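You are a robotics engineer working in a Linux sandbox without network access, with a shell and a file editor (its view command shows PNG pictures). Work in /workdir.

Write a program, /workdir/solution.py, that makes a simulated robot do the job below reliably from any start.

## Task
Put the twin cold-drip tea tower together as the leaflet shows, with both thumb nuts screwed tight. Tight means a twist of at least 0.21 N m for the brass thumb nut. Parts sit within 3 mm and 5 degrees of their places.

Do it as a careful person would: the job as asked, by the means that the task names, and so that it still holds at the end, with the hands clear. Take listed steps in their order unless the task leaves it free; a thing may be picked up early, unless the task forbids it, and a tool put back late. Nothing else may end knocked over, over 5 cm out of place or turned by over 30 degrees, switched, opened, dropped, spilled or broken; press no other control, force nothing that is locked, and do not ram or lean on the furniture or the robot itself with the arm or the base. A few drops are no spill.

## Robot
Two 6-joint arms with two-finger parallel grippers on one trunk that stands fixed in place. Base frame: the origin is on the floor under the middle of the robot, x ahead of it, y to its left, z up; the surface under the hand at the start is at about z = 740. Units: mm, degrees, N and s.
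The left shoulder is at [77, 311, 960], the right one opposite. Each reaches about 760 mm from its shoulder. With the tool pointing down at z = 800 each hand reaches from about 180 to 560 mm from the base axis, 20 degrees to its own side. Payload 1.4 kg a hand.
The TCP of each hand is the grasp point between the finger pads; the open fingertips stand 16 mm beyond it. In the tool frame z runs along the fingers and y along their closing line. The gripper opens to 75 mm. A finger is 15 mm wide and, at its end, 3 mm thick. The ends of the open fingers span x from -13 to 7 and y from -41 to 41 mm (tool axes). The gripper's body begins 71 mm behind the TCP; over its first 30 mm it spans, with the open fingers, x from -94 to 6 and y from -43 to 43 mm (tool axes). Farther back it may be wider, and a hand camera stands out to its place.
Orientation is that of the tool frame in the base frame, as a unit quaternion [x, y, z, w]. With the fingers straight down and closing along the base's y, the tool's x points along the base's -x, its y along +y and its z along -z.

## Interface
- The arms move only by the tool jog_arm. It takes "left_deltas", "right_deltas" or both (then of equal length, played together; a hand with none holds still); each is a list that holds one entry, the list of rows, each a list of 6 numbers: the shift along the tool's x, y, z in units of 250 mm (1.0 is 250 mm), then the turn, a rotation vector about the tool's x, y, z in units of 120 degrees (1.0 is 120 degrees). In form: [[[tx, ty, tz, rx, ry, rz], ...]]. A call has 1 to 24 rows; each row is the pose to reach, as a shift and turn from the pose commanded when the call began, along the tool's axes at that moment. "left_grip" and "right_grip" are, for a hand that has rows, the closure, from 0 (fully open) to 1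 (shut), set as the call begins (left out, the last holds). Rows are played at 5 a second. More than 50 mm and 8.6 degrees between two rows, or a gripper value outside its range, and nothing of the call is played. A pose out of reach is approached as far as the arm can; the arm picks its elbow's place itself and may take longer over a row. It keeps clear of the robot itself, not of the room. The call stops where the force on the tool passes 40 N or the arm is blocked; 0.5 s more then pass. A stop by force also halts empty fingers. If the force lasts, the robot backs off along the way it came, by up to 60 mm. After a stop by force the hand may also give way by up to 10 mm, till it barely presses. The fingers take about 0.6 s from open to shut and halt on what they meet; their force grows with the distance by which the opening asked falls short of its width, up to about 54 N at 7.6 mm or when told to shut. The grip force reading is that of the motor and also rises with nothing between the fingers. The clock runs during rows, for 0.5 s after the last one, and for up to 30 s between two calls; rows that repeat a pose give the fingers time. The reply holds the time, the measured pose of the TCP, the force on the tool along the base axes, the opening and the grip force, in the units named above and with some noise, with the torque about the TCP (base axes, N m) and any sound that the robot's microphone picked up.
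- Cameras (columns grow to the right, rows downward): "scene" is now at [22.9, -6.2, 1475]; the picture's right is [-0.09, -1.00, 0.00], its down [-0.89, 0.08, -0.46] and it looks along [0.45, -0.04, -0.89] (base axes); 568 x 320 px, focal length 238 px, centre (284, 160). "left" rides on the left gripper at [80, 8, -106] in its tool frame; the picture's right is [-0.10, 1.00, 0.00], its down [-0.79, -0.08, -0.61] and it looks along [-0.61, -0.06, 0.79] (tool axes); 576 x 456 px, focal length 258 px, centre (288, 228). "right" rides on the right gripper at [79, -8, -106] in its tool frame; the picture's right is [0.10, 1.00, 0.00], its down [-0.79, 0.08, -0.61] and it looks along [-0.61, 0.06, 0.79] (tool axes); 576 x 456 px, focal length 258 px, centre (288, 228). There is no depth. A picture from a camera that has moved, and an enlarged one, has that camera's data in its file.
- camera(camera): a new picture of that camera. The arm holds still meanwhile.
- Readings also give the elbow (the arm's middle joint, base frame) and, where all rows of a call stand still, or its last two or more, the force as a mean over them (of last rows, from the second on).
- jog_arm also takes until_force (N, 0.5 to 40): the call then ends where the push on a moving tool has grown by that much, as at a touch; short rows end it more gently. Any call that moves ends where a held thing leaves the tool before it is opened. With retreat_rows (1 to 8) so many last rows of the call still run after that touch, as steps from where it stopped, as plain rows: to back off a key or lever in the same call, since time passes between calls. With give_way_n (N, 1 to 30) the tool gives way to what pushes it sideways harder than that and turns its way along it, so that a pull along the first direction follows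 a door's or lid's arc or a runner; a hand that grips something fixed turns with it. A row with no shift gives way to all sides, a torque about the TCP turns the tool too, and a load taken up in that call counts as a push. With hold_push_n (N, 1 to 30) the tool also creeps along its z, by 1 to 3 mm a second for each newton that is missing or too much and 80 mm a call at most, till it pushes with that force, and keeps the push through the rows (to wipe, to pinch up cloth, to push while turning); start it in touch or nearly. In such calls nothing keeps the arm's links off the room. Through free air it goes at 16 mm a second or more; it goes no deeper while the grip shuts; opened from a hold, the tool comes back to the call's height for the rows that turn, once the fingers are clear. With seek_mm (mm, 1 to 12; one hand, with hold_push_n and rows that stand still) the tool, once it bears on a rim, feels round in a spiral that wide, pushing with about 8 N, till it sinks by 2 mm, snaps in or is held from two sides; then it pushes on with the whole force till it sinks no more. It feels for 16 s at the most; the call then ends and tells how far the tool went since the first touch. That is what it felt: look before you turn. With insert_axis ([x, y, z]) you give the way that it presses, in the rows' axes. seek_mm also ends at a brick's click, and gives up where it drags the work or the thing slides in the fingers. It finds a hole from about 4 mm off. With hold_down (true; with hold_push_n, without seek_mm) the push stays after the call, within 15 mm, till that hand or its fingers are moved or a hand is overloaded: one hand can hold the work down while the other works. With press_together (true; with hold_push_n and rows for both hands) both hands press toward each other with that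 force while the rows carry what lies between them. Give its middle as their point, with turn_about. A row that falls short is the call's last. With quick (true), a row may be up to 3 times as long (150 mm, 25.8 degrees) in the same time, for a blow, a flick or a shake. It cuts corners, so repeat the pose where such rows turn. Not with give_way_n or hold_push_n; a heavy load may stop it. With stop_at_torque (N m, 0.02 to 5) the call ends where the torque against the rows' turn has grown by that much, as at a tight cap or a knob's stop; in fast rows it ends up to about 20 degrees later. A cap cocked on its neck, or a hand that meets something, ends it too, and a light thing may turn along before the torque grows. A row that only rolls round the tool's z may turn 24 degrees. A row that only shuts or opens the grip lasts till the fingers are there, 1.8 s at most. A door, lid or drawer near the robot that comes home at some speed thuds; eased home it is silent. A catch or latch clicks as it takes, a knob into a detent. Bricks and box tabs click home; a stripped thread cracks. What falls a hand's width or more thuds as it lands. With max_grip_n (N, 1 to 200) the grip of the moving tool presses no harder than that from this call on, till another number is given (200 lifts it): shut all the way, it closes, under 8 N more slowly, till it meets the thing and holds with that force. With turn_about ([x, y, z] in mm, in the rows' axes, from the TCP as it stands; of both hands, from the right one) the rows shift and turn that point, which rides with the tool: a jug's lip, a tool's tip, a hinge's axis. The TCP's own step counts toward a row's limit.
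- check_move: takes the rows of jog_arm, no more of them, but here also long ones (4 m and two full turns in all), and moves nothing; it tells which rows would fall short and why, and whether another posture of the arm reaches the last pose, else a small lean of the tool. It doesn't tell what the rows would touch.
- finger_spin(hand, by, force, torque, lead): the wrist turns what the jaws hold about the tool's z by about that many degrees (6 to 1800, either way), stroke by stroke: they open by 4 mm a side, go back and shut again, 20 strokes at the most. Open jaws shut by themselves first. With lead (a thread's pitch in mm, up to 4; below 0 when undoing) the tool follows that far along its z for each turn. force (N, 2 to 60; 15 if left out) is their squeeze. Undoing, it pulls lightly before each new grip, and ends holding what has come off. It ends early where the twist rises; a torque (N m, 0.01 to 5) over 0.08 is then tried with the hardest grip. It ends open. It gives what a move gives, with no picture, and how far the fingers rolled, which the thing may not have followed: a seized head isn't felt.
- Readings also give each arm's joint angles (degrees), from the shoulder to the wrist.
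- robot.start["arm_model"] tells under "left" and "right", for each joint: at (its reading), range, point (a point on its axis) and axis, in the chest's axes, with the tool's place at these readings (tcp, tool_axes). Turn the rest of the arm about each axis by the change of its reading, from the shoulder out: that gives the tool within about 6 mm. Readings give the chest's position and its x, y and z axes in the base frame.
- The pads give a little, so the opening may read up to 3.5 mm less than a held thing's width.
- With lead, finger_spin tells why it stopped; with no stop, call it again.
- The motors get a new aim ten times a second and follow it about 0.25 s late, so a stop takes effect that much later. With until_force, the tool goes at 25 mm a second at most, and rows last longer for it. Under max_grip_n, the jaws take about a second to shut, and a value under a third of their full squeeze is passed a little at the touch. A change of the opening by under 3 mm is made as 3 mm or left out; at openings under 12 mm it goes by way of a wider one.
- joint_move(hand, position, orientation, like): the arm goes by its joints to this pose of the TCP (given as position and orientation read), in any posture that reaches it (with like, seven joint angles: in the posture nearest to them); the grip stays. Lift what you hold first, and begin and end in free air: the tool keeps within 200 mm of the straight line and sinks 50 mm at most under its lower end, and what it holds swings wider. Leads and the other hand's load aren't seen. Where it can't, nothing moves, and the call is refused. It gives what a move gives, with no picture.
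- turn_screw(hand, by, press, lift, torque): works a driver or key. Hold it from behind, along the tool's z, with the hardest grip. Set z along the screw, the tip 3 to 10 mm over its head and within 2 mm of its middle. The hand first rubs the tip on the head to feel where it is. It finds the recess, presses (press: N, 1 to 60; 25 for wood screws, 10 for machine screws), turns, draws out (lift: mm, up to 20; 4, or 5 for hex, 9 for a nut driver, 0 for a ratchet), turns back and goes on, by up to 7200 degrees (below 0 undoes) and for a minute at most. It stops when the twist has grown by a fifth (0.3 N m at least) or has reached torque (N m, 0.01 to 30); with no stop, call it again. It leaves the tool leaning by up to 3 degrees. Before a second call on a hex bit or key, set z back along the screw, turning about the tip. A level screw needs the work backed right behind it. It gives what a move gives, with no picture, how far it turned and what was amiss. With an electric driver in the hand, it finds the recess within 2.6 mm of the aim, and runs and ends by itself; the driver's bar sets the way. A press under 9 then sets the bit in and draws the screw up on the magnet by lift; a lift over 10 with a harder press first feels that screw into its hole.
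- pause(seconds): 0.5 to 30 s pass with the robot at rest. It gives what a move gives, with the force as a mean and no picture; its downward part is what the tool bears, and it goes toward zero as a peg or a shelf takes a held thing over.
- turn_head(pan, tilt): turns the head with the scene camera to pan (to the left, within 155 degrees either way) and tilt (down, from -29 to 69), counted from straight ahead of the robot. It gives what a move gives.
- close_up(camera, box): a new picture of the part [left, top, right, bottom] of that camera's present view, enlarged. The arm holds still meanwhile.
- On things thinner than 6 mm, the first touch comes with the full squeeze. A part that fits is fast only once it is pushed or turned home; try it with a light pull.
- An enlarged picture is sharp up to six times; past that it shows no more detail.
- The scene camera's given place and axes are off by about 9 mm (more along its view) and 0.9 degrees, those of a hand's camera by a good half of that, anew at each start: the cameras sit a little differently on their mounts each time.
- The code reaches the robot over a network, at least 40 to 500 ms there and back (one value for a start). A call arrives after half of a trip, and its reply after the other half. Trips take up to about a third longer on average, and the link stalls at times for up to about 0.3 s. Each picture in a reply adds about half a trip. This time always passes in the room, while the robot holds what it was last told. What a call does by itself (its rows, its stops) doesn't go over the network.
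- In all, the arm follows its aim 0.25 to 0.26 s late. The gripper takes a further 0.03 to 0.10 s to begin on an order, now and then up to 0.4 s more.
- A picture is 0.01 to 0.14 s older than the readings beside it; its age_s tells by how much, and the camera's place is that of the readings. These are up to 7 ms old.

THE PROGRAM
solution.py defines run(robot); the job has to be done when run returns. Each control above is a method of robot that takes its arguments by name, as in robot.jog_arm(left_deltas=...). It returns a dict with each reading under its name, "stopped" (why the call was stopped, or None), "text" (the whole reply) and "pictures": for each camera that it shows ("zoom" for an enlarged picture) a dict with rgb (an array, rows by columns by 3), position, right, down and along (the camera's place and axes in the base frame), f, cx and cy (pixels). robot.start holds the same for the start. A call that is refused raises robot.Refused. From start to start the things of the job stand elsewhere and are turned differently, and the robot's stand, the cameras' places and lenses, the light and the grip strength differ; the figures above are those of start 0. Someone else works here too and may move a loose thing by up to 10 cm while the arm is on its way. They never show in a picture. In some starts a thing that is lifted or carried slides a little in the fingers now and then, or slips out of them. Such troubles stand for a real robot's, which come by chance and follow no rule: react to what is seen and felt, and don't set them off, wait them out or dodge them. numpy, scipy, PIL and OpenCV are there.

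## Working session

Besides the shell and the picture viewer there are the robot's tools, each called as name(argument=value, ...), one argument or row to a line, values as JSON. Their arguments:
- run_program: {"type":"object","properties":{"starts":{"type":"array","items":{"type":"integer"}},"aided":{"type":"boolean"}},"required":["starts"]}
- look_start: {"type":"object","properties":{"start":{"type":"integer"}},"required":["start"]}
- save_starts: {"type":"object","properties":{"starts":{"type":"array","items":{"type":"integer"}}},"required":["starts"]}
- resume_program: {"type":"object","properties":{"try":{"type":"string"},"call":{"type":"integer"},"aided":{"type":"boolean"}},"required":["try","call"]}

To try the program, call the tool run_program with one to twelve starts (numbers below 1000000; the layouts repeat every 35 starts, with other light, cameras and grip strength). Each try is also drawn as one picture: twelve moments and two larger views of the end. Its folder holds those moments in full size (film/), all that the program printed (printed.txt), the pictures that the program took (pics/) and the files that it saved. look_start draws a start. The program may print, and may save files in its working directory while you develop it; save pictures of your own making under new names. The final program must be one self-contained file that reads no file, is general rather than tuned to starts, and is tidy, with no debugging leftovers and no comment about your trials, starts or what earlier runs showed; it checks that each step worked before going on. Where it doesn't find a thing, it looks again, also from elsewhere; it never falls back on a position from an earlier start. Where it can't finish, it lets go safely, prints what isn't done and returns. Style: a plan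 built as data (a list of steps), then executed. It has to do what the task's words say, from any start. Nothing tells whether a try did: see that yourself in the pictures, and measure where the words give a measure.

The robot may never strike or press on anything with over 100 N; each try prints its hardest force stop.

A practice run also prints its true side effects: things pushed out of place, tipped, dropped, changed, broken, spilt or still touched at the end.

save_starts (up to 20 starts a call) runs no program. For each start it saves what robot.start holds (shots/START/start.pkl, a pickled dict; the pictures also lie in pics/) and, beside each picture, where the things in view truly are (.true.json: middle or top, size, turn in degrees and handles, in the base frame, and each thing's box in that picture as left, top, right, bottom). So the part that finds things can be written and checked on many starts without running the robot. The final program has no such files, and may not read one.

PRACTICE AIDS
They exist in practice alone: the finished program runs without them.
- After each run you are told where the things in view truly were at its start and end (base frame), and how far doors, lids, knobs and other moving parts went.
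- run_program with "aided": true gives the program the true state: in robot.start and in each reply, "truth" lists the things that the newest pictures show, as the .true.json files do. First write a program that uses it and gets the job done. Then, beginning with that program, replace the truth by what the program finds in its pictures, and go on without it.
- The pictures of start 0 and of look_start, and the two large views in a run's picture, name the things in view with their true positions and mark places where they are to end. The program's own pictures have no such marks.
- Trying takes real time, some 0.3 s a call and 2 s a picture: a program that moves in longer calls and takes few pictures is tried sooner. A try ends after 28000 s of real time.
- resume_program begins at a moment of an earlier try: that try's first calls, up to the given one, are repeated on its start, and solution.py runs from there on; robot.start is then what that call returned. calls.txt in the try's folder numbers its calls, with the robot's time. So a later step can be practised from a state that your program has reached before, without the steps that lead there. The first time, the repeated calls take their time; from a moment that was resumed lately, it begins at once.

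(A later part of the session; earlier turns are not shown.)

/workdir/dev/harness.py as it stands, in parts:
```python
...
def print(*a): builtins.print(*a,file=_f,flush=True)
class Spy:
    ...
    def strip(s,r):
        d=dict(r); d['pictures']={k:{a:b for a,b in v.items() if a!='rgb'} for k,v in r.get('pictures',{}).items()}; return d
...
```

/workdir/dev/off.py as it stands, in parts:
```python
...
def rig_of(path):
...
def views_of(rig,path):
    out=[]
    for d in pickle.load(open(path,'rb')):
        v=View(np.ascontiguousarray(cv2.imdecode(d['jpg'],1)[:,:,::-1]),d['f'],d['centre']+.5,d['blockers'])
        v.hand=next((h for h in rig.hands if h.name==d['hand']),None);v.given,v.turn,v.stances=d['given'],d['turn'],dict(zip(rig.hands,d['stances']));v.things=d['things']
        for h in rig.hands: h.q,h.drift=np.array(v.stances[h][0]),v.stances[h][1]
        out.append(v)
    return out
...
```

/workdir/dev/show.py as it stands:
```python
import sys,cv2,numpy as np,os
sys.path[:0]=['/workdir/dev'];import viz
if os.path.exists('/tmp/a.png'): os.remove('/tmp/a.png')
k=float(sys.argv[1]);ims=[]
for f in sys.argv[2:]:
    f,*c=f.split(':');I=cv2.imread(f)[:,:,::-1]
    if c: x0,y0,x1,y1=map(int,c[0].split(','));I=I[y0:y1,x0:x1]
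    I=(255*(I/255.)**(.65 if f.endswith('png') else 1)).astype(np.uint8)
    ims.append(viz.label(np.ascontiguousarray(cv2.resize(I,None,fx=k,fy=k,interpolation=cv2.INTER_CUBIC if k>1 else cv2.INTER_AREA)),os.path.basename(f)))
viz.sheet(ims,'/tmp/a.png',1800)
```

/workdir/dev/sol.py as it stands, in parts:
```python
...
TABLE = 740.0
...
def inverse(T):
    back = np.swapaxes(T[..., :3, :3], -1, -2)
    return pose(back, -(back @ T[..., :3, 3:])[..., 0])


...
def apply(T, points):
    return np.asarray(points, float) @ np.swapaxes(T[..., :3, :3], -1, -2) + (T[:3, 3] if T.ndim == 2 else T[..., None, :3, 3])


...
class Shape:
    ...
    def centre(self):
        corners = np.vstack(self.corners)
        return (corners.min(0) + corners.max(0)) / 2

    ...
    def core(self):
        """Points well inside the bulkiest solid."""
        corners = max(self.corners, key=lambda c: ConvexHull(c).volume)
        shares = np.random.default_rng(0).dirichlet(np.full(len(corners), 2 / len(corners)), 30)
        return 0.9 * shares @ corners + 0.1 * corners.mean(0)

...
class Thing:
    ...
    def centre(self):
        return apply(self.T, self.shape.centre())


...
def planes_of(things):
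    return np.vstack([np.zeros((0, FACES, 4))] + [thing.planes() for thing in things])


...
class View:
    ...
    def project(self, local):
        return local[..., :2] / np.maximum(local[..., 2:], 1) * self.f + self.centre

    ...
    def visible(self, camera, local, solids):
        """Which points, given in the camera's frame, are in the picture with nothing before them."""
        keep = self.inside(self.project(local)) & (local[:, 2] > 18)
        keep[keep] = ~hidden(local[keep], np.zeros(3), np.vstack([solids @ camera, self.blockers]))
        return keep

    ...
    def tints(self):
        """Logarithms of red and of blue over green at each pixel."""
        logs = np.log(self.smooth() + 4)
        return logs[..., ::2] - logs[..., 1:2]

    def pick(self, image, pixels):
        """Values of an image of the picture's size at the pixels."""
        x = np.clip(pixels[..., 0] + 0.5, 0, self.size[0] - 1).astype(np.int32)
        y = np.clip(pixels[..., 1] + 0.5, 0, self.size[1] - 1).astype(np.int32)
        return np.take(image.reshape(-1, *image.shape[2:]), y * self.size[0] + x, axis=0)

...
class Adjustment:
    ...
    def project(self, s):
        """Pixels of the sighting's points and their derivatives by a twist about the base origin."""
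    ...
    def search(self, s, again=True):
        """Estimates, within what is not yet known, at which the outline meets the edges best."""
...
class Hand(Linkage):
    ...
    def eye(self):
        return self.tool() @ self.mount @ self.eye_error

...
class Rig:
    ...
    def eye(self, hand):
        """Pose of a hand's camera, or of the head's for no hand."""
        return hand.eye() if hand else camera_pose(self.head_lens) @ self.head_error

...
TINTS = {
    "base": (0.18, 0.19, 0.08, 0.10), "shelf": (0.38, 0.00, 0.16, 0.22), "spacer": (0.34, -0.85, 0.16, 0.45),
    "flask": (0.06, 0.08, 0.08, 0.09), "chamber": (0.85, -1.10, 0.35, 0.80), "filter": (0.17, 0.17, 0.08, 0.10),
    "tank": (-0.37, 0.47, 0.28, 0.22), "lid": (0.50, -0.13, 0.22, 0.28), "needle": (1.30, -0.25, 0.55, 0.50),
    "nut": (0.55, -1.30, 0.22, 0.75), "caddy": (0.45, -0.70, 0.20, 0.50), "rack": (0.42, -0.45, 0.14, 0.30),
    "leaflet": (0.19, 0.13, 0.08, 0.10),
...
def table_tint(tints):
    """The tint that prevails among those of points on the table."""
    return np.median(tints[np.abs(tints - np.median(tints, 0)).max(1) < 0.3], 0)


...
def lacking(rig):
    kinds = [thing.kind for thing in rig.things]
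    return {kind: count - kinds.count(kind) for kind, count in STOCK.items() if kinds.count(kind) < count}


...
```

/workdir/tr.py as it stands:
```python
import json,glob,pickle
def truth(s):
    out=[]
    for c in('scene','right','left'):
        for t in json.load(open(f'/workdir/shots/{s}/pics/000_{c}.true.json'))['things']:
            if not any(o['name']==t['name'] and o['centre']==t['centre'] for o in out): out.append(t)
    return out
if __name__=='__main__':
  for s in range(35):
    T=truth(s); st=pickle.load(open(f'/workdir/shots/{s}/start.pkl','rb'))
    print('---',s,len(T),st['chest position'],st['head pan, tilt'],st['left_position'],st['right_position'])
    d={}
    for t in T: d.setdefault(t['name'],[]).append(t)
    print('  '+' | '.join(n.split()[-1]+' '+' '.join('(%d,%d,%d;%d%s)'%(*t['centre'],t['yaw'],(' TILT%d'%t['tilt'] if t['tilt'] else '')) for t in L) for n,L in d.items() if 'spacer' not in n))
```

run_program(
  starts=[105,106,107,108,109,110,111,112,113,114,115,116],
  aided=true,
)

```text
start 105: the program ran to its end; ended at 165 s after 73 calls; force stops 0; side effects: none; picture: runs/028_start105/film.png
truly, at the start (base frame, mm): slate tower base middle [440.0, -2.0, 872.0], turned -40.0 degrees; walnut shelf middle [235.0, 265.0, 758.0], turned -85.0 degrees; walnut shelf middle [324.0, 273.0, 758.0], turned -85.0 degrees; bamboo spacer middle [451.0, 358.0, 798.0], turned -82.0 degrees; bamboo spacer middle [467.0, 239.0, 798.0], turned -82.0 degrees; glass flask middle [250.0, -71.0, 779.0], turned -9.0 degrees; amber leaf chamber middle [661.0, -458.0, 776.0], turned -46.0 degrees; steel filter middle [360.0, -232.0, 774.0], turned 120.0 degrees; blue water tank middle [646.0, -367.0, 786.0], turned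 55.0 degrees; walnut lid middle [248.0, -352.0, 749.0], turned 17.0 degrees; drip needle middle [526.0, 247.0, 790.0], turned -82.0 degrees; bamboo spacer middle [459.0, 299.0, 798.0], turned -82.0 degrees; bamboo spacer middle [474.0, 180.0, 798.0], turned -82.0 degrees; glass flask middle [371.0, -522.0, 779.0], turned 97.0 degrees; amber leaf chamber middle [489.0, -510.0, 776.0], turned 68.0 degrees; steel filter middle [264.0, -204.0, 774.0], turned 105.0 degrees
truly, at the end (base frame, mm): slate tower base middle [440.0, -2.0, 872.0], turned -40.0 degrees; walnut shelf middle [235.0, 265.0, 758.0], turned -85.0 degrees; walnut shelf middle [324.0, 273.0, 758.0], turned -85.0 degrees; bamboo spacer middle [451.0, 358.0, 798.0], turned -82.0 degrees; bamboo spacer middle [467.0, 239.0, 798.0], turned -82.0 degrees; glass flask middle [250.0, -71.0, 779.0], turned -9.0 degrees; amber leaf chamber middle [661.0, -458.0, 776.0], turned -46.0 degrees; steel filter middle [360.0, -232.0, 774.0], turned 120.0 degrees; blue water tank middle [646.0, -367.0, 786.0], turned 55.0 degrees; walnut lid middle [248.0, -352.0, 749.0], turned 17.0 degrees; drip needle middle [526.0, 247.0, 790.0], turned -82.0 degrees; bamboo spacer middle [459.0, 299.0, 798.0], turned -82.0 degrees; bamboo spacer middle [474.0, 180.0, 798.0], turned -82.0 degrees; glass flask middle [371.0, -522.0, 779.0], turned 97.0 degrees; amber leaf chamber middle [489.0, -510.0, 776.0], turned 68.0 degrees; steel filter middle [264.0, -204.0, 774.0], turned 105.0 degrees

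start 106: the program ran to its end; ended at 146 s after 62 calls; force stops 0; side effects: none; picture: runs/028_start106/film.png
truly, at the start (base frame, mm): slate tower base middle [470.0, 56.0, 872.0], turned -106.0 degrees; walnut shelf middle [298.0, 341.0, 758.0], turned -87.0 degrees; walnut shelf middle [369.0, 356.0, 758.0], turned -87.0 degrees; bamboo spacer middle [536.0, 460.0, 798.0], turned -112.0 degrees; bamboo spacer middle [491.0, 349.0, 798.0], turned -112.0 degrees; glass flask middle [607.0, -72.0, 779.0], turned -83.0 degrees; amber leaf chamber middle [589.0, -450.0, 776.0], turned 89.0 degrees; steel filter middle [381.0, -135.0, 774.0], turned -77.0 degrees; blue water tank middle [607.0, 54.0, 786.0], turned -88.0 degrees; drip needle middle [546.0, 326.0, 790.0], turned -112.0 degrees; bamboo spacer middle [513.0, 404.0, 798.0], turned -112.0 degrees; bamboo spacer middle [468.0, 293.0, 798.0], turned -112.0 degrees; glass flask middle [700.0, -192.0, 779.0], turned 152.0 degrees; amber leaf chamber middle [628.0, -328.0, 776.0], turned 79.0 degrees; steel filter middle [368.0, -253.0, 774.0], turned -60.0 degrees; blue water tank middle [318.0, 56.0, 786.0], turned -103.0 degrees
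truly, at the end (base frame, mm): slate tower base middle [470.0, 56.0, 872.0], turned -106.0 degrees; walnut shelf middle [298.0, 341.0, 758.0], turned -87.0 degrees; walnut shelf middle [369.0, 356.0, 758.0], turned -87.0 degrees; bamboo spacer middle [536.0, 460.0, 798.0], turned -112.0 degrees; bamboo spacer middle [491.0, 349.0, 798.0], turned -112.0 degrees; glass flask middle [607.0, -72.0, 779.0], turned -83.0 degrees; amber leaf chamber middle [589.0, -450.0, 776.0], turned 89.0 degrees; steel filter middle [381.0, -135.0, 774.0], turned -77.0 degrees; blue water tank middle [607.0, 54.0, 786.0], turned -88.0 degrees; walnut lid middle [311.0, -429.0, 749.0], turned 53.0 degrees; drip needle middle [546.0, 326.0, 790.0], turned -112.0 degrees; bamboo spacer middle [513.0, 404.0, 798.0], turned -112.0 degrees; bamboo spacer middle [468.0, 293.0, 798.0], turned -112.0 degrees; glass flask middle [700.0, -192.0, 779.0], turned 152.0 degrees; amber leaf chamber middle [628.0, -328.0, 776.0], turned 79.0 degrees; steel filter middle [368.0, -253.0, 774.0], turned -60.0 degrees

start 107: the program ran to its end; ended at 323 s after 117 calls; force stops 0; side effects: none; picture: runs/028_start107/film.png
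truly, at the start (base frame, mm): slate tower base middle [368.0, -29.0, 872.0], turned 55.0 degrees; walnut shelf middle [192.0, 308.0, 758.0], turned -91.0 degrees; walnut shelf middle [282.0, 306.0, 758.0], turned -91.0 degrees; bamboo spacer middle [401.0, 388.0, 798.0], turned -80.0 degrees; bamboo spacer middle [421.0, 270.0, 798.0], turned -80.0 degrees; glass flask middle [279.0, -241.0, 779.0], turned -101.0 degrees; amber leaf chamber middle [535.0, -348.0, 776.0], turned 141.0 degrees; steel filter middle [202.0, -215.0, 774.0], turned -171.0 degrees; blue water tank middle [411.0, -227.0, 792.0], turned -89.0 degrees; walnut lid middle [192.0, -341.0, 749.0], turned 24.0 degrees; drip needle middle [481.0, 280.0, 790.0], turned -80.0 degrees; bamboo spacer middle [411.0, 329.0, 798.0], turned -80.0 degrees; bamboo spacer middle [432.0, 211.0, 798.0], turned -80.0 degrees; glass flask middle [303.0, -343.0, 779.0], turned 149.0 degrees; amber leaf chamber middle [418.0, -591.0, 776.0], turned -43.0 degrees; steel filter middle [306.0, -470.0, 774.0], turned 9.0 degrees
truly, at the end (base frame, mm): slate tower base middle [368.0, -29.0, 872.0], turned 55.0 degrees; walnut shelf middle [192.0, 308.0, 758.0], turned -91.0 degrees; walnut shelf middle [282.0, 306.0, 758.0], turned -91.0 degrees; bamboo spacer middle [401.0, 388.0, 798.0], turned -80.0 degrees; bamboo spacer middle [421.0, 270.0, 798.0], turned -80.0 degrees; glass flask middle [279.0, -241.0, 779.0], turned -101.0 degrees; amber leaf chamber middle [535.0, -348.0, 776.0], turned 141.0 degrees; steel filter middle [202.0, -215.0, 774.0], turned -171.0 degrees; blue water tank middle [411.0, -227.0, 792.0], turned -89.0 degrees; walnut lid middle [192.0, -341.0, 749.0], turned 24.0 degrees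; drip needle middle [481.0, 280.0, 790.0], turned -80.0 degrees; bamboo spacer middle [411.0, 329.0, 798.0], turned -80.0 degrees; bamboo spacer middle [432.0, 211.0, 798.0], turned -80.0 degrees; glass flask middle [303.0, -343.0, 779.0], turned 149.0 degrees; amber leaf chamber middle [418.0, -591.0, 776.0], turned -43.0 degrees; steel filter middle [306.0, -470.0, 774.0], turned 9.0 degrees

start 108: the program ran to its end; ended at 331 s after 119 calls; force stops 0; side effects: none; picture: runs/028_start108/film.png
truly, at the start (base frame, mm): slate tower base middle [247.0, -32.0, 872.0], turned -78.0 degrees; walnut shelf middle [223.0, 289.0, 758.0], turned -79.0 degrees; walnut shelf middle [311.0, 306.0, 758.0], turned -79.0 degrees; bamboo spacer middle [424.0, 252.0, 798.0], turned -84.0 degrees; bamboo spacer middle [436.0, 133.0, 798.0], turned -84.0 degrees; glass flask middle [295.0, -236.0, 779.0], turned 100.0 degrees; amber leaf chamber middle [398.0, -605.0, 763.0], turned 0.0 degrees; steel filter middle [191.0, -216.0, 774.0], turned -122.0 degrees; blue water tank middle [481.0, -61.0, 786.0], turned -66.0 degrees; walnut lid middle [181.0, -424.0, 749.0], turned 169.0 degrees; drip needle middle [495.0, 139.0, 790.0], turned -84.0 degrees; bamboo spacer middle [430.0, 193.0, 798.0], turned -84.0 degrees; bamboo spacer middle [442.0, 73.0, 798.0], turned -84.0 degrees; glass flask middle [594.0, -482.0, 779.0], turned -105.0 degrees; amber leaf chamber middle [499.0, -400.0, 776.0], turned -95.0 degrees; steel filter middle [282.0, -472.0, 774.0], turned -101.0 degrees
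truly, at the end (base frame, mm): slate tower base middle [247.0, -32.0, 872.0], turned -78.0 degrees; walnut shelf middle [223.0, 289.0, 758.0], turned -79.0 degrees; walnut shelf middle [311.0, 306.0, 758.0], turned -79.0 degrees; bamboo spacer middle [424.0, 252.0, 798.0], turned -84.0 degrees; bamboo spacer middle [436.0, 133.0, 798.0], turned -84.0 degrees; glass flask middle [295.0, -236.0, 779.0], turned 100.0 degrees; amber leaf chamber middle [398.0, -605.0, 763.0], turned 0.0 degrees; steel filter middle [191.0, -216.0, 774.0], turned -122.0 degrees; blue water tank middle [481.0, -61.0, 786.0], turned -66.0 degrees; walnut lid middle [181.0, -424.0, 749.0], turned 169.0 degrees; drip needle middle [495.0, 139.0, 790.0], turned -84.0 degrees; bamboo spacer middle [430.0, 193.0, 798.0], turned -84.0 degrees; bamboo spacer middle [442.0, 73.0, 798.0], turned -84.0 degrees; glass flask middle [594.0, -482.0, 779.0], turned -105.0 degrees; amber leaf chamber middle [499.0, -400.0, 776.0], turned -95.0 degrees; steel filter middle [282.0, -472.0, 774.0], turned -101.0 degrees

start 109: the program ran to its end; ended at 129 s after 70 calls; force stops 0; side effects: none; picture: runs/028_start109/film.png
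truly, at the start (base frame, mm): slate tower base middle [460.0, 27.0, 872.0], turned 75.0 degrees; walnut shelf middle [200.0, 314.0, 758.0], turned -84.0 degrees; walnut shelf middle [337.0, 415.0, 752.0], turned 85.0 degrees; bamboo spacer middle [438.0, 415.0, 798.0], turned -84.0 degrees; bamboo spacer middle [451.0, 296.0, 798.0], turned -84.0 degrees; glass flask middle [302.0, 83.0, 779.0], turned -74.0 degrees; amber leaf chamber middle [213.0, -219.0, 776.0], turned -74.0 degrees; steel filter middle [230.0, -323.0, 774.0], turned -66.0 degrees; blue water tank middle [323.0, -350.0, 786.0], turned -118.0 degrees; drip needle middle [511.0, 302.0, 790.0], turned -84.0 degrees; bamboo spacer middle [444.0, 355.0, 798.0], turned -84.0 degrees; bamboo spacer middle [458.0, 236.0, 798.0], turned -84.0 degrees; glass flask middle [207.0, -46.0, 779.0], turned 163.0 degrees; amber leaf chamber middle [606.0, -370.0, 776.0], turned 124.0 degrees; steel filter middle [328.0, -180.0, 774.0], turned -148.0 degrees; blue water tank middle [314.0, -45.0, 786.0], turned -35.0 degrees
truly, at the end (base frame, mm): slate tower base middle [460.0, 27.0, 872.0], turned 75.0 degrees; walnut shelf middle [200.0, 314.0, 758.0], turned -84.0 degrees; walnut shelf middle [337.0, 415.0, 752.0], turned 85.0 degrees; bamboo spacer middle [438.0, 415.0, 798.0], turned -84.0 degrees; bamboo spacer middle [451.0, 296.0, 798.0], turned -84.0 degrees; glass flask middle [302.0, 83.0, 779.0], turned -74.0 degrees; amber leaf chamber middle [213.0, -219.0, 776.0], turned -74.0 degrees; steel filter middle [230.0, -323.0, 774.0], turned -66.0 degrees; blue water tank middle [323.0, -350.0, 786.0], turned -118.0 degrees; walnut lid middle [284.0, -554.0, 749.0], turned 162.0 degrees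; drip needle middle [511.0, 302.0, 790.0], turned -84.0 degrees; bamboo spacer middle [444.0, 355.0, 798.0], turned -84.0 degrees; bamboo spacer middle [458.0, 236.0, 798.0], turned -84.0 degrees; glass flask middle [207.0, -46.0, 779.0], turned 163.0 degrees; amber leaf chamber middle [606.0, -370.0, 776.0], turned 124.0 degrees; steel filter middle [328.0, -180.0, 774.0], turned -148.0 degrees

start 110: the program ran to its end; ended at 148 s after 66 calls; force stops 0; side effects: none; picture: runs/028_start110/film.png
truly, at the start (base frame, mm): slate tower base middle [390.0, 27.0, 872.0], turned -88.0 degrees; walnut shelf middle [290.0, 317.0, 758.0], turned -78.0 degrees; walnut shelf middle [378.0, 335.0, 758.0], turned -78.0 degrees; bamboo spacer middle [496.0, 324.0, 798.0], turned -88.0 degrees; bamboo spacer middle [500.0, 204.0, 798.0], turned -88.0 degrees; glass flask middle [266.0, -221.0, 779.0], turned 156.0 degrees; amber leaf chamber middle [363.0, -407.0, 763.0], turned 75.0 degrees; steel filter middle [353.0, -177.0, 774.0], turned 174.0 degrees; blue water tank middle [589.0, -166.0, 768.0], turned 94.0 degrees; walnut lid middle [334.0, -458.0, 749.0], turned -92.0 degrees; bamboo spacer middle [498.0, 264.0, 798.0], turned -88.0 degrees; bamboo spacer middle [502.0, 144.0, 798.0], turned -88.0 degrees; glass flask middle [546.0, -5.0, 779.0], turned -157.0 degrees; amber leaf chamber middle [362.0, -246.0, 776.0], turned 4.0 degrees; steel filter middle [281.0, -44.0, 774.0], turned -102.0 degrees; blue water tank middle [564.0, -384.0, 786.0], turned -11.0 degrees
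truly, at the end (base frame, mm): slate tower base middle [390.0, 27.0, 872.0], turned -88.0 degrees; walnut shelf middle [290.0, 317.0, 758.0], turned -78.0 degrees; walnut shelf middle [378.0, 335.0, 758.0], turned -78.0 degrees; bamboo spacer middle [496.0, 324.0, 798.0], turned -88.0 degrees; bamboo spacer middle [500.0, 204.0, 798.0], turned -88.0 degrees; glass flask middle [266.0, -221.0, 779.0], turned 156.0 degrees; amber leaf chamber middle [363.0, -407.0, 763.0], turned 75.0 degrees; steel filter middle [353.0, -177.0, 774.0], turned 174.0 degrees; blue water tank middle [589.0, -166.0, 768.0], turned 94.0 degrees; walnut lid middle [334.0, -458.0, 749.0], turned -92.0 degrees; drip needle middle [560.0, 206.0, 790.0], turned -88.0 degrees; bamboo spacer middle [498.0, 264.0, 798.0], turned -88.0 degrees; bamboo spacer middle [502.0, 144.0, 798.0], turned -88.0 degrees; glass flask middle [546.0, -5.0, 779.0], turned -157.0 degrees; amber leaf chamber middle [362.0, -246.0, 776.0], turned 4.0 degrees; steel filter middle [281.0, -44.0, 774.0], turned -102.0 degrees

start 111: the program ran to its end; ended at 152 s after 68 calls; force stops 0; side effects: none; picture: runs/028_start111/film.png
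truly, at the start (base frame, mm): slate tower base middle [441.0, -34.0, 872.0], turned -132.0 degrees; walnut shelf middle [229.0, 278.0, 758.0], turned -98.0 degrees; walnut shelf middle [360.0, 355.0, 758.0], turned 92.0 degrees; bamboo spacer middle [449.0, 384.0, 798.0], turned -74.0 degrees; bamboo spacer middle [481.0, 268.0, 798.0], turned -74.0 degrees; glass flask middle [387.0, -299.0, 779.0], turned -7.0 degrees; amber leaf chamber middle [552.0, -518.0, 776.0], turned -19.0 degrees; steel filter middle [224.0, -191.0, 774.0], turned 104.0 degrees; blue water tank middle [393.0, -419.0, 786.0], turned -104.0 degrees; walnut lid middle [261.0, -388.0, 749.0], turned 24.0 degrees; drip needle middle [539.0, 284.0, 790.0], turned -74.0 degrees; bamboo spacer middle [465.0, 326.0, 798.0], turned -74.0 degrees; bamboo spacer middle [498.0, 210.0, 798.0], turned -74.0 degrees; glass flask middle [269.0, -260.0, 779.0], turned 177.0 degrees; amber leaf chamber middle [456.0, -578.0, 776.0], turned -76.0 degrees; steel filter middle [258.0, -112.0, 774.0], turned 43.0 degrees
truly, at the end (base frame, mm): slate tower base middle [441.0, -34.0, 872.0], turned -132.0 degrees; walnut shelf middle [229.0, 278.0, 758.0], turned -98.0 degrees; walnut shelf middle [360.0, 355.0, 758.0], turned 92.0 degrees; bamboo spacer middle [449.0, 384.0, 798.0], turned -74.0 degrees; bamboo spacer middle [481.0, 268.0, 798.0], turned -74.0 degrees; glass flask middle [387.0, -299.0, 779.0], turned -7.0 degrees; amber leaf chamber middle [552.0, -518.0, 776.0], turned -19.0 degrees; steel filter middle [224.0, -191.0, 774.0], turned 104.0 degrees; blue water tank middle [393.0, -419.0, 786.0], turned -104.0 degrees; walnut lid middle [261.0, -388.0, 749.0], turned 24.0 degrees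; drip needle middle [539.0, 284.0, 790.0], turned -74.0 degrees; bamboo spacer middle [465.0, 326.0, 798.0], turned -74.0 degrees; bamboo spacer middle [498.0, 210.0, 798.0], turned -74.0 degrees; glass flask middle [269.0, -260.0, 779.0], turned 177.0 degrees; amber leaf chamber middle [456.0, -578.0, 776.0], turned -76.0 degrees; steel filter middle [258.0, -112.0, 774.0], turned 43.0 degrees

start 112: the program ran to its end; ended at 142 s after 61 calls; force stops 0; side effects: none; picture: runs/028_start112/film.png
truly, at the start (base frame, mm): slate tower base middle [409.0, 149.0, 872.0], turned -178.0 degrees; walnut shelf middle [223.0, 417.0, 758.0], turned -95.0 degrees; walnut shelf middle [313.0, 410.0, 758.0], turned -95.0 degrees; bamboo spacer middle [423.0, 478.0, 798.0], turned -93.0 degrees; bamboo spacer middle [416.0, 358.0, 798.0], turned -93.0 degrees; glass flask middle [260.0, -343.0, 779.0], turned 92.0 degrees; amber leaf chamber middle [556.0, -347.0, 776.0], turned 45.0 degrees; steel filter middle [534.0, 7.0, 774.0], turned -118.0 degrees; blue water tank middle [450.0, 19.0, 786.0], turned 155.0 degrees; walnut lid middle [219.0, 40.0, 749.0], turned -2.0 degrees; drip needle middle [476.0, 354.0, 790.0], turned -93.0 degrees; bamboo spacer middle [420.0, 418.0, 798.0], turned -93.0 degrees; bamboo spacer middle [413.0, 298.0, 798.0], turned -93.0 degrees; glass flask middle [356.0, -141.0, 779.0], turned -79.0 degrees; amber leaf chamber middle [609.0, -94.0, 776.0], turned 69.0 degrees; steel filter middle [252.0, -255.0, 774.0], turned 16.0 degrees
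truly, at the end (base frame, mm): slate tower base middle [409.0, 149.0, 872.0], turned -178.0 degrees; walnut shelf middle [223.0, 417.0, 758.0], turned -95.0 degrees; walnut shelf middle [313.0, 410.0, 758.0], turned -95.0 degrees; bamboo spacer middle [423.0, 478.0, 798.0], turned -93.0 degrees; bamboo spacer middle [416.0, 358.0, 798.0], turned -93.0 degrees; glass flask middle [260.0, -343.0, 779.0], turned 92.0 degrees; amber leaf chamber middle [556.0, -347.0, 776.0], turned 45.0 degrees; steel filter middle [534.0, 7.0, 774.0], turned -118.0 degrees; blue water tank middle [450.0, 19.0, 786.0], turned 155.0 degrees; walnut lid middle [219.0, 40.0, 749.0], turned -2.0 degrees; drip needle middle [476.0, 354.0, 790.0], turned -93.0 degrees; bamboo spacer middle [420.0, 418.0, 798.0], turned -93.0 degrees; bamboo spacer middle [413.0, 298.0, 798.0], turned -93.0 degrees; glass flask middle [356.0, -141.0, 779.0], turned -79.0 degrees; amber leaf chamber middle [609.0, -94.0, 776.0], turned 69.0 degrees; steel filter middle [252.0, -255.0, 774.0], turned 16.0 degrees

start 113: the program ran to its end; ended at 142 s after 71 calls; force stops 0; side effects: none; picture: runs/028_start113/film.png
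truly, at the start (base frame, mm): slate tower base middle [400.0, -40.0, 872.0], turned -90.0 degrees; walnut shelf middle [242.0, 221.0, 758.0], turned -95.0 degrees; walnut shelf middle [360.0, 305.0, 758.0], turned 89.0 degrees; bamboo spacer middle [459.0, 357.0, 798.0], turned -80.0 degrees; bamboo spacer middle [480.0, 239.0, 798.0], turned -80.0 degrees; glass flask middle [527.0, -22.0, 779.0], turned 133.0 degrees; amber leaf chamber middle [685.0, -245.0, 776.0], turned -99.0 degrees; steel filter middle [519.0, -150.0, 774.0], turned 152.0 degrees; blue water tank middle [286.0, 8.0, 786.0], turned 2.0 degrees; walnut lid middle [343.0, -233.0, 749.0], turned -164.0 degrees; drip needle middle [539.0, 250.0, 790.0], turned -80.0 degrees; bamboo spacer middle [469.0, 298.0, 798.0], turned -80.0 degrees; bamboo spacer middle [491.0, 180.0, 798.0], turned -80.0 degrees; glass flask middle [271.0, -513.0, 779.0], turned 28.0 degrees; amber leaf chamber middle [282.0, -387.0, 776.0], turned 172.0 degrees; steel filter middle [243.0, -76.0, 774.0], turned 19.0 degrees
truly, at the end (base frame, mm): slate tower base middle [400.0, -40.0, 872.0], turned -90.0 degrees; walnut shelf middle [242.0, 221.0, 758.0], turned -95.0 degrees; walnut shelf middle [360.0, 305.0, 758.0], turned 89.0 degrees; bamboo spacer middle [459.0, 357.0, 798.0], turned -80.0 degrees; bamboo spacer middle [480.0, 239.0, 798.0], turned -80.0 degrees; glass flask middle [527.0, -22.0, 779.0], turned 133.0 degrees; amber leaf chamber middle [685.0, -245.0, 776.0], turned -99.0 degrees; steel filter middle [519.0, -150.0, 774.0], turned 152.0 degrees; blue water tank middle [286.0, 8.0, 786.0], turned 2.0 degrees; walnut lid middle [343.0, -233.0, 749.0], turned -164.0 degrees; drip needle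 middle [539.0, 250.0, 790.0], turned -80.0 degrees; bamboo spacer middle [469.0, 298.0, 798.0], turned -80.0 degrees; bamboo spacer middle [491.0, 180.0, 798.0], turned -80.0 degrees; glass flask middle [271.0, -513.0, 779.0], turned 28.0 degrees; amber leaf chamber middle [282.0, -387.0, 776.0], turned 172.0 degrees; steel filter middle [243.0, -76.0, 774.0], turned 19.0 degrees

start 114: the program ran to its end; ended at 141 s after 69 calls; force stops 0; side effects: none; picture: runs/028_start114/film.png
truly, at the start (base frame, mm): slate tower base middle [481.0, 57.0, 872.0], turned 73.0 degrees; walnut shelf middle [286.0, 401.0, 758.0], turned -90.0 degrees; walnut shelf middle [376.0, 402.0, 758.0], turned -90.0 degrees; bamboo spacer middle [536.0, 493.0, 798.0], turned -113.0 degrees; bamboo spacer middle [488.0, 383.0, 798.0], turned -113.0 degrees; glass flask middle [435.0, -237.0, 779.0], turned 94.0 degrees; amber leaf chamber middle [390.0, -466.0, 776.0], turned 163.0 degrees; steel filter middle [330.0, -260.0, 774.0], turned -6.0 degrees; blue water tank middle [434.0, -141.0, 786.0], turned 105.0 degrees; walnut lid middle [306.0, -356.0, 749.0], turned -71.0 degrees; bamboo spacer middle [512.0, 438.0, 798.0], turned -113.0 degrees; bamboo spacer middle [465.0, 328.0, 798.0], turned -113.0 degrees; glass flask middle [474.0, -475.0, 779.0], turned -86.0 degrees; amber leaf chamber middle [602.0, -218.0, 776.0], turned -56.0 degrees; steel filter middle [290.0, -19.0, 774.0], turned 12.0 degrees; blue water tank middle [451.0, -335.0, 786.0], turned -162.0 degrees
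truly, at the end (base frame, mm): slate tower base middle [481.0, 57.0, 872.0], turned 73.0 degrees; walnut shelf middle [286.0, 401.0, 758.0], turned -90.0 degrees; walnut shelf middle [376.0, 402.0, 758.0], turned -90.0 degrees; bamboo spacer middle [536.0, 493.0, 798.0], turned -113.0 degrees; bamboo spacer middle [488.0, 383.0, 798.0], turned -113.0 degrees; glass flask middle [435.0, -237.0, 779.0], turned 94.0 degrees; amber leaf chamber middle [390.0, -466.0, 776.0], turned 163.0 degrees; steel filter middle [330.0, -260.0, 774.0], turned -6.0 degrees; blue water tank middle [434.0, -141.0, 786.0], turned 105.0 degrees; walnut lid middle [306.0, -356.0, 749.0], turned -71.0 degrees; drip needle middle [544.0, 359.0, 790.0], turned -113.0 degrees; bamboo spacer middle [512.0, 438.0, 798.0], turned -113.0 degrees; bamboo spacer middle [465.0, 328.0, 798.0], turned -113.0 degrees; glass flask middle [474.0, -475.0, 779.0], turned -86.0 degrees; amber leaf chamber middle [602.0, -218.0, 776.0], turned -56.0 degrees; steel filter middle [290.0, -19.0, 774.0], turned 12.0 degrees

start 115: the program ran to its end; ended at 154 s after 65 calls; force stops 0; side effects: none; picture: runs/028_start115/film.png
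truly, at the start (base frame, mm): slate tower base middle [351.0, -92.0, 872.0], turned -103.0 degrees; walnut shelf middle [277.0, 255.0, 758.0], turned -90.0 degrees; walnut shelf middle [367.0, 256.0, 758.0], turned -90.0 degrees; bamboo spacer middle [459.0, 290.0, 798.0], turned -84.0 degrees; bamboo spacer middle [471.0, 171.0, 798.0], turned -84.0 degrees; glass flask middle [532.0, -39.0, 779.0], turned 96.0 degrees; amber leaf chamber middle [608.0, -430.0, 776.0], turned 96.0 degrees; steel filter middle [333.0, -313.0, 774.0], turned 95.0 degrees; blue water tank middle [670.0, -339.0, 786.0], turned -98.0 degrees; walnut lid middle [266.0, -433.0, 749.0], turned -140.0 degrees; drip needle middle [531.0, 177.0, 790.0], turned -84.0 degrees; bamboo spacer middle [465.0, 231.0, 798.0], turned -84.0 degrees; bamboo spacer middle [477.0, 111.0, 798.0], turned -84.0 degrees; glass flask middle [390.0, -575.0, 779.0], turned 171.0 degrees; amber leaf chamber middle [544.0, -583.0, 763.0], turned 3.0 degrees; steel filter middle [482.0, -144.0, 774.0], turned 171.0 degrees
truly, at the end (base frame, mm): slate tower base middle [351.0, -92.0, 872.0], turned -103.0 degrees; walnut shelf middle [277.0, 255.0, 758.0], turned -90.0 degrees; walnut shelf middle [367.0, 256.0, 758.0], turned -90.0 degrees; bamboo spacer middle [459.0, 290.0, 798.0], turned -84.0 degrees; bamboo spacer middle [471.0, 171.0, 798.0], turned -84.0 degrees; glass flask middle [532.0, -39.0, 779.0], turned 96.0 degrees; amber leaf chamber middle [608.0, -430.0, 776.0], turned 96.0 degrees; steel filter middle [333.0, -313.0, 774.0], turned 95.0 degrees; blue water tank middle [670.0, -339.0, 786.0], turned -98.0 degrees; walnut lid middle [266.0, -433.0, 749.0], turned -140.0 degrees; drip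 needle middle [531.0, 177.0, 790.0], turned -84.0 degrees; bamboo spacer middle [465.0, 231.0, 798.0], turned -84.0 degrees; bamboo spacer middle [477.0, 111.0, 798.0], turned -84.0 degrees; glass flask middle [390.0, -575.0, 779.0], turned 171.0 degrees; amber leaf chamber middle [544.0, -583.0, 763.0], turned 3.0 degrees; steel filter middle [482.0, -144.0, 774.0], turned 171.0 degrees

start 116: the program ran to its end; ended at 129 s after 64 calls; force stops 0; side effects: none; picture: runs/028_start116/film.png
truly, at the start (base frame, mm): slate tower base middle [472.0, -17.0, 872.0], turned 93.0 degrees; walnut shelf middle [336.0, 320.0, 758.0], turned -94.0 degrees; walnut shelf middle [425.0, 314.0, 758.0], turned -94.0 degrees; bamboo spacer middle [510.0, 358.0, 798.0], turned -92.0 degrees; bamboo spacer middle [505.0, 238.0, 798.0], turned -92.0 degrees; glass flask middle [595.0, -150.0, 779.0], turned 27.0 degrees; amber leaf chamber middle [451.0, -410.0, 776.0], turned 167.0 degrees; steel filter middle [359.0, -369.0, 774.0], turned -171.0 degrees; blue water tank middle [617.0, 42.0, 786.0], turned -75.0 degrees; walnut lid middle [337.0, -469.0, 749.0], turned -88.0 degrees; drip needle middle [565.0, 236.0, 790.0], turned -92.0 degrees; bamboo spacer middle [508.0, 298.0, 798.0], turned -92.0 degrees; bamboo spacer middle [503.0, 178.0, 798.0], turned -92.0 degrees; glass flask middle [469.0, -304.0, 779.0], turned 23.0 degrees; amber leaf chamber middle [653.0, -497.0, 776.0], turned -156.0 degrees; steel filter middle [310.0, -233.0, 774.0], turned -118.0 degrees
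truly, at the end (base frame, mm): slate tower base middle [472.0, -17.0, 872.0], turned 93.0 degrees; walnut shelf middle [336.0, 320.0, 758.0], turned -94.0 degrees; walnut shelf middle [425.0, 314.0, 758.0], turned -94.0 degrees; bamboo spacer middle [510.0, 358.0, 798.0], turned -92.0 degrees; bamboo spacer middle [505.0, 238.0, 798.0], turned -92.0 degrees; glass flask middle [595.0, -150.0, 779.0], turned 27.0 degrees; amber leaf chamber middle [451.0, -410.0, 776.0], turned 167.0 degrees; steel filter middle [359.0, -369.0, 774.0], turned -171.0 degrees; blue water tank middle [617.0, 42.0, 786.0], turned -75.0 degrees; walnut lid middle [337.0, -469.0, 749.0], turned -88.0 degrees; drip needle middle [565.0, 236.0, 790.0], turned -92.0 degrees; bamboo spacer middle [508.0, 298.0, 798.0], turned -92.0 degrees; bamboo spacer middle [503.0, 178.0, 798.0], turned -92.0 degrees; glass flask middle [469.0, -304.0, 779.0], turned 23.0 degrees; amber leaf chamber middle [653.0, -497.0, 776.0], turned -156.0 degrees; steel filter middle [310.0, -233.0, 774.0], turned -118.0 degrees
```

```bash
cd /workdir; cat > dev/t_survey.py <<'E'
from off import *
import re
from tr import truth
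for run in sorted(sys.argv[1:]):
    s=int(run.split('start')[1]);txt=open(run+'/out.txt').read();cks=sorted(glob.glob(run+'/ck_*'))
    if not cks: print(run,txt[-300:]);continue
    rig=rig_of(cks[0]);T=truth(s%35);tb=[t for t in T if 'base' in t['name']][0]
    bad=[]
    for t in T:
        k=t['name'].split()[-1];d=min([np.linalg.norm(np.array(t['centre'])-u.centre()) for u in rig.things if u.kind==k]+[999])
        if d>14: bad.append((k,int(d)))
    weak=[l.strip() for l in txt.splitlines() if re.search(r' (lead|found) ',l) and (m:=re.search(r'\[(\S+) (\S+) \d+\]$',l)) and float(m[1])+min(.9,float(m[2]))<1.33]
    print(s,s%35,lacking(rig),bad,'searches',txt.count('searching'),re.findall(r'CK done 0 (.*)',txt),[l for l in txt.splitlines() if l.startswith('survey')])
    for w in weak: print('      ',w)
E
python3 dev/t_survey.py runs/028*
```

```text
105 0 {} [] searches 1 ['[#72 t165 real234 cpu37 201MB]'] []
       #69 lead tank [340.66 -350.74 774.6] 67.91 [0.5 0.7 103]
       #69 lead tank [340.66 -350.74 774.6] 67.91 [0.5 0.7 103]
       #69 lead tank [354.54 -348.84 776.22] 52.50 [0.51 0.53 99]
       #69 lead tank [325.18 -354.52 769.6] 92.38 [0.65 0.37 100]
106 1 {} [] searches 0 ['[#61 t124 real197 cpu29 214MB]'] []
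       #61 found flask [607.58 -72.96 779.47] 0.23 [0.76 0.54 51]
107 2 {'lid': 1} [('lid', 122)] searches 15 ['[#116 t323 real305 cpu44 216MB]'] []
       #84 lead lid [224.87 364.99 749.48] 0.18 [0.55 0.34 29]
108 3 {'lid': 1, 'filter': 1} [('filter', 276), ('lid', 110)] searches 15 ['[#118 t330 real322 cpu42 212MB]'] []
       #67 found chamber [396.45 -610.26 761.4] 90.12 [0.63 0.67 67]
       #88 lead filter [572.32 -187.08 773.31] 0.23 [0.5 0.43 32]
109 4 {} [('chamber', 21)] searches 0 ['[#69 t110 real193 cpu30 212MB]'] []
110 5 {} [] searches 1 ['[#65 t147 real203 cpu35 205MB]'] []
       #62 lead chamber [360.52 -404.5 767.33] 87.68 [0.59 0.59 82]
       #62 lead chamber [351.89 -402.53 768.24] 52.00 [0.51 0.61 72]
       #62 lead chamber [360.52 -404.5 767.33] 87.68 [0.59 0.59 82]
       #62 lead chamber [351.89 -402.53 768.24] 52.00 [0.51 0.61 72]
111 6 {} [] searches 0 ['[#67 t129 real205 cpu31 216MB]'] []
112 7 {} [] searches 0 ['[#60 t121 real171 cpu29 217MB]'] []
       #60 found filter [540.5 8.9 773.29] 0.18 [0.89 0.32 39]
113 8 {} [] searches 0 ['[#70 t122 real183 cpu31 216MB]'] []
114 9 {} [] searches 0 ['[#68 t123 real187 cpu30 214MB]'] []
115 10 {} [] searches 0 ['[#64 t133 real203 cpu32 219MB]'] []
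116 11 {} [] searches 0 ['[#63 t108 real184 cpu30 207MB]'] []
```

```bash
cd /workdir; grep -E 'searching|lead' runs/028_start108/out.txt | head -8; ls runs/028_start108/v | grep jpg | tr '\n' ' '; python3 dev/show.py 0.55 runs/028_start108/v/0067_map.jpg $(ls runs/028_start108/v/*search.jpg | head -5)
```

```text
  #67 searching {'lid': 1, 'filter': 1} [230 0 760]
  #69 searching {'lid': 1, 'filter': 1} [230 260 760]
  #73 searching {'lid': 1, 'filter': 1} [230 -260 760]
  #75 searching {'lid': 1, 'filter': 1} [650 0 760]
  #78 searching {'lid': 1, 'filter': 1} [230 -520 760]
  #81 searching {'lid': 1, 'filter': 1} [230 520 760]
  #84 searching {'lid': 1, 'filter': 1} [440 -260 760]
  #88 lead filter [572.32 -187.08 773.31] 0.23 [0.5 0.43 32]
0061_calibration.jpg 0067_map.jpg 0069_search.jpg 0073_search.jpg 0075_search.jpg 0078_search.jpg 0081_search.jpg 0084_search.jpg 0088_search.jpg 0090_search.jpg 0094_search.jpg 0096_search.jpg 0099_search.jpg 0103_search.jpg 0108_search.jpg 0113_search.jpg 0117_search.jpg 0119_end.jpg 
```

View /tmp/a.png

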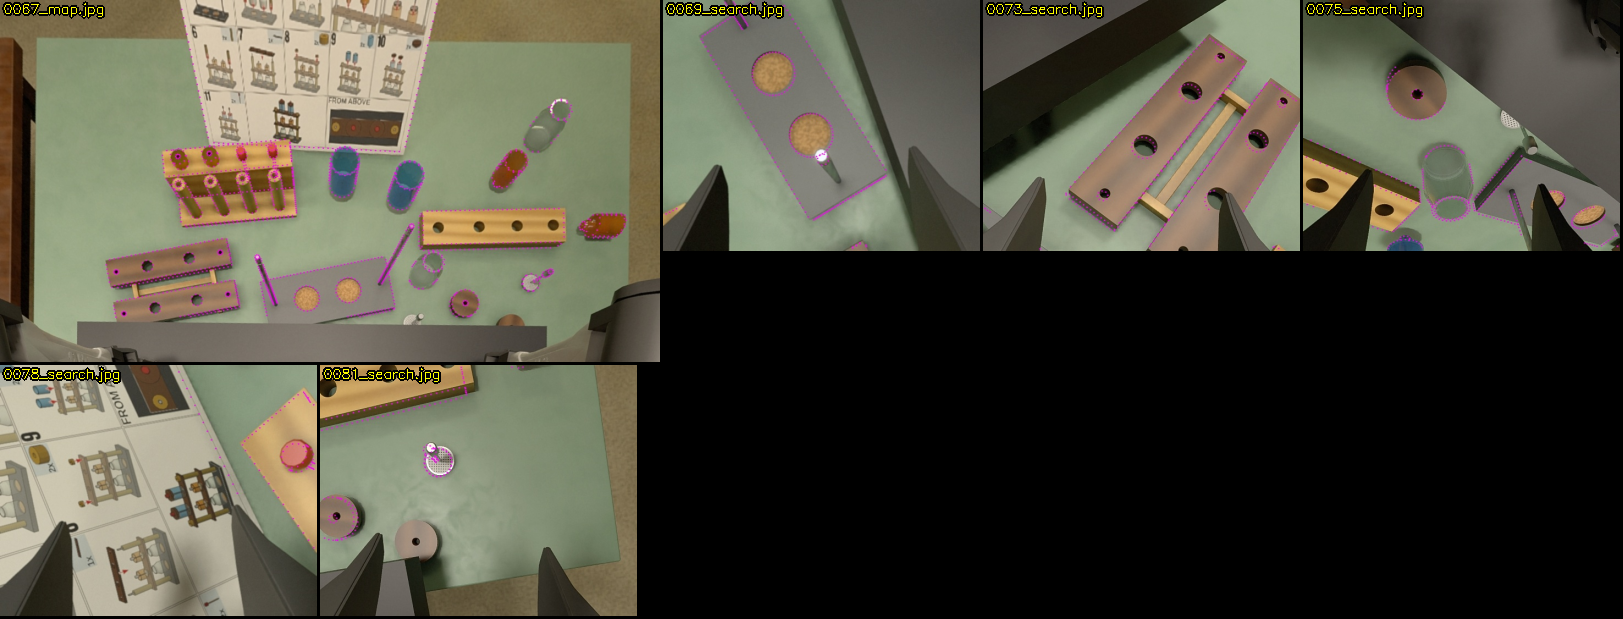

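```bash
cd /workdir; export OPENBLAS_NUM_THREADS=1; cat > /tmp/p.py <<'E'
import sys;sys.path[:0]=['/workdir/dev']
from off import *
from tr import truth
# tints of true things in search views
for run in sorted(glob.glob('runs/028*')):
    rig=rig_of(sorted(glob.glob(run+'/ck_*'))[0])
    for f in sorted(glob.glob(run+'/v/*search.pkl')):
        v=views_of(rig,f)[0];cam=rig.eye(v.hand);ti=v.tints();oth=planes_of(rig.things)
        g=np.array(list(itertools.product(range(150,780,12),range(-660,590,12),[TABLE])),float);g=apply(inverse(cam),g);g=g[v.visible(cam,g,oth)]
        if len(g)<20: continue
        tt=table_tint(v.pick(ti,v.project(g)))
        for t in rig.things:
            if t.kind in('leaflet','base','rack','caddy'): continue
            P=apply(inverse(cam)@t.T,t.shape.core());ok=v.visible(cam,P,planes_of(u for u in rig.things if u is not t))
            if ok.mean()>.7:
                d=np.median(v.pick(ti,v.project(P[ok])),0)-tt;print(t.kind,np.round(d,2).tolist(),round(1/(1+(((d-TINTS[t.kind][:2])/TINTS[t.kind][2:])**2).sum()**2),2))
E
python3 /tmp/p.py | sort | awk '{a[$1]=a[$1] " " $2 $3 $4} END{for(k in a) print k, a[k]}'; grep chamber runs/028_start109/out.txt;  python3 dev/show.py 1.6 runs/028_start109/v/0069_map.jpg:600,380,950,660
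```

```text
spacer  [0.27000001072883606,-0.28999999165534973]0.25 [0.2800000011920929,-0.6299999952316284]0.87 [0.28999999165534973,-0.699999988079071]0.96 [0.30000001192092896,-0.7099999785423279]0.97 [0.3100000023841858,-0.9599999785423279]0.99 [0.3400000035762787,-0.5299999713897705]0.8 [0.3799999952316284,-1.1100000143051147]0.87 [0.3799999952316284,-1.1799999475479126]0.75 [0.4399999976158142,-1.2899999618530273]0.37
shelf  [0.27000001072883606,0.05000000074505806]0.79 [0.3400000035762787,-0.009999999776482582]1.0 [0.3400000035762787,-0.03999999910593033]0.99 [0.3499999940395355,-0.009999999776482582]1.0
nut  [0.1899999976158142,-0.44999998807907104]0.06 [0.41999998688697815,-1.100000023841858]0.85 [0.41999998688697815,-1.399999976158142]0.89 [0.4399999976158142,-1.3200000524520874]0.93
flask  [-0.009999999776482582,0.0]0.33 [-0.019999999552965164,-0.019999999552965164]0.17 [0.009999999776482582,0.03999999910593033]0.79 [0.019999999552965164,0.03999999910593033]0.8 [0.07000000029802322,0.07000000029802322]1.0 [0.09000000357627869,0.11999999731779099]0.92
tank  [-0.3400000035762787,0.36000001430511475]0.95 [-0.36000001430511475,0.5]1.0 [-0.3799999952316284,0.4300000071525574]1.0 [-0.38999998569488525,0.3700000047683716]0.96 [-0.41999998688697815,0.41999998688697815]0.99 [-0.41999998688697815,0.47999998927116394]1.0
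lid  [0.25999999046325684,0.07000000029802322]0.26 [0.28999999165534973,0.029999999329447746]0.4 [0.30000001192092896,0.05999999865889549]0.37 [0.3700000047683716,-0.05000000074505806]0.84 [0.38999998569488525,-0.05999999865889549]0.91 [0.5199999809265137,-0.23999999463558197]0.98 [0.550000011920929,-0.2800000011920929]0.91
needle  [0.7400000095367432,0.12999999523162842]0.28 [0.75,0.09000000357627869]0.32 [0.800000011920929,0.11999999731779099]0.35 [1.059999942779541,-0.019999999552965164]0.86 [1.1200000047683716,-0.05000000074505806]0.93 [1.1399999856948853,-0.05000000074505806]0.94 [1.159999966621399,-0.10000000149011612]0.98
chamber  [0.7200000286102295,-1.5499999523162842]0.84 [0.75,-1.309999942779541]0.98 [0.8100000023841858,-1.7300000190734863]0.72 [0.8500000238418579,-1.7599999904632568]0.68
filter  [0.10000000149011612,0.20999999344348907]0.51 [0.12999999523162842,0.14000000059604645]0.91 [0.14000000059604645,0.11999999731779099]0.91 [0.14000000059604645,0.12999999523162842]0.93 [0.14000000059604645,0.1599999964237213]0.99 [0.14000000059604645,0.18000000715255737]0.97
  #69 found chamber [605.09 -374.78 775.42] 0.11 [0.64 0.87 71]
  #69 found chamber [224.95 -235.03 769.11] 25.99 [0.74 0.75 52]
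```

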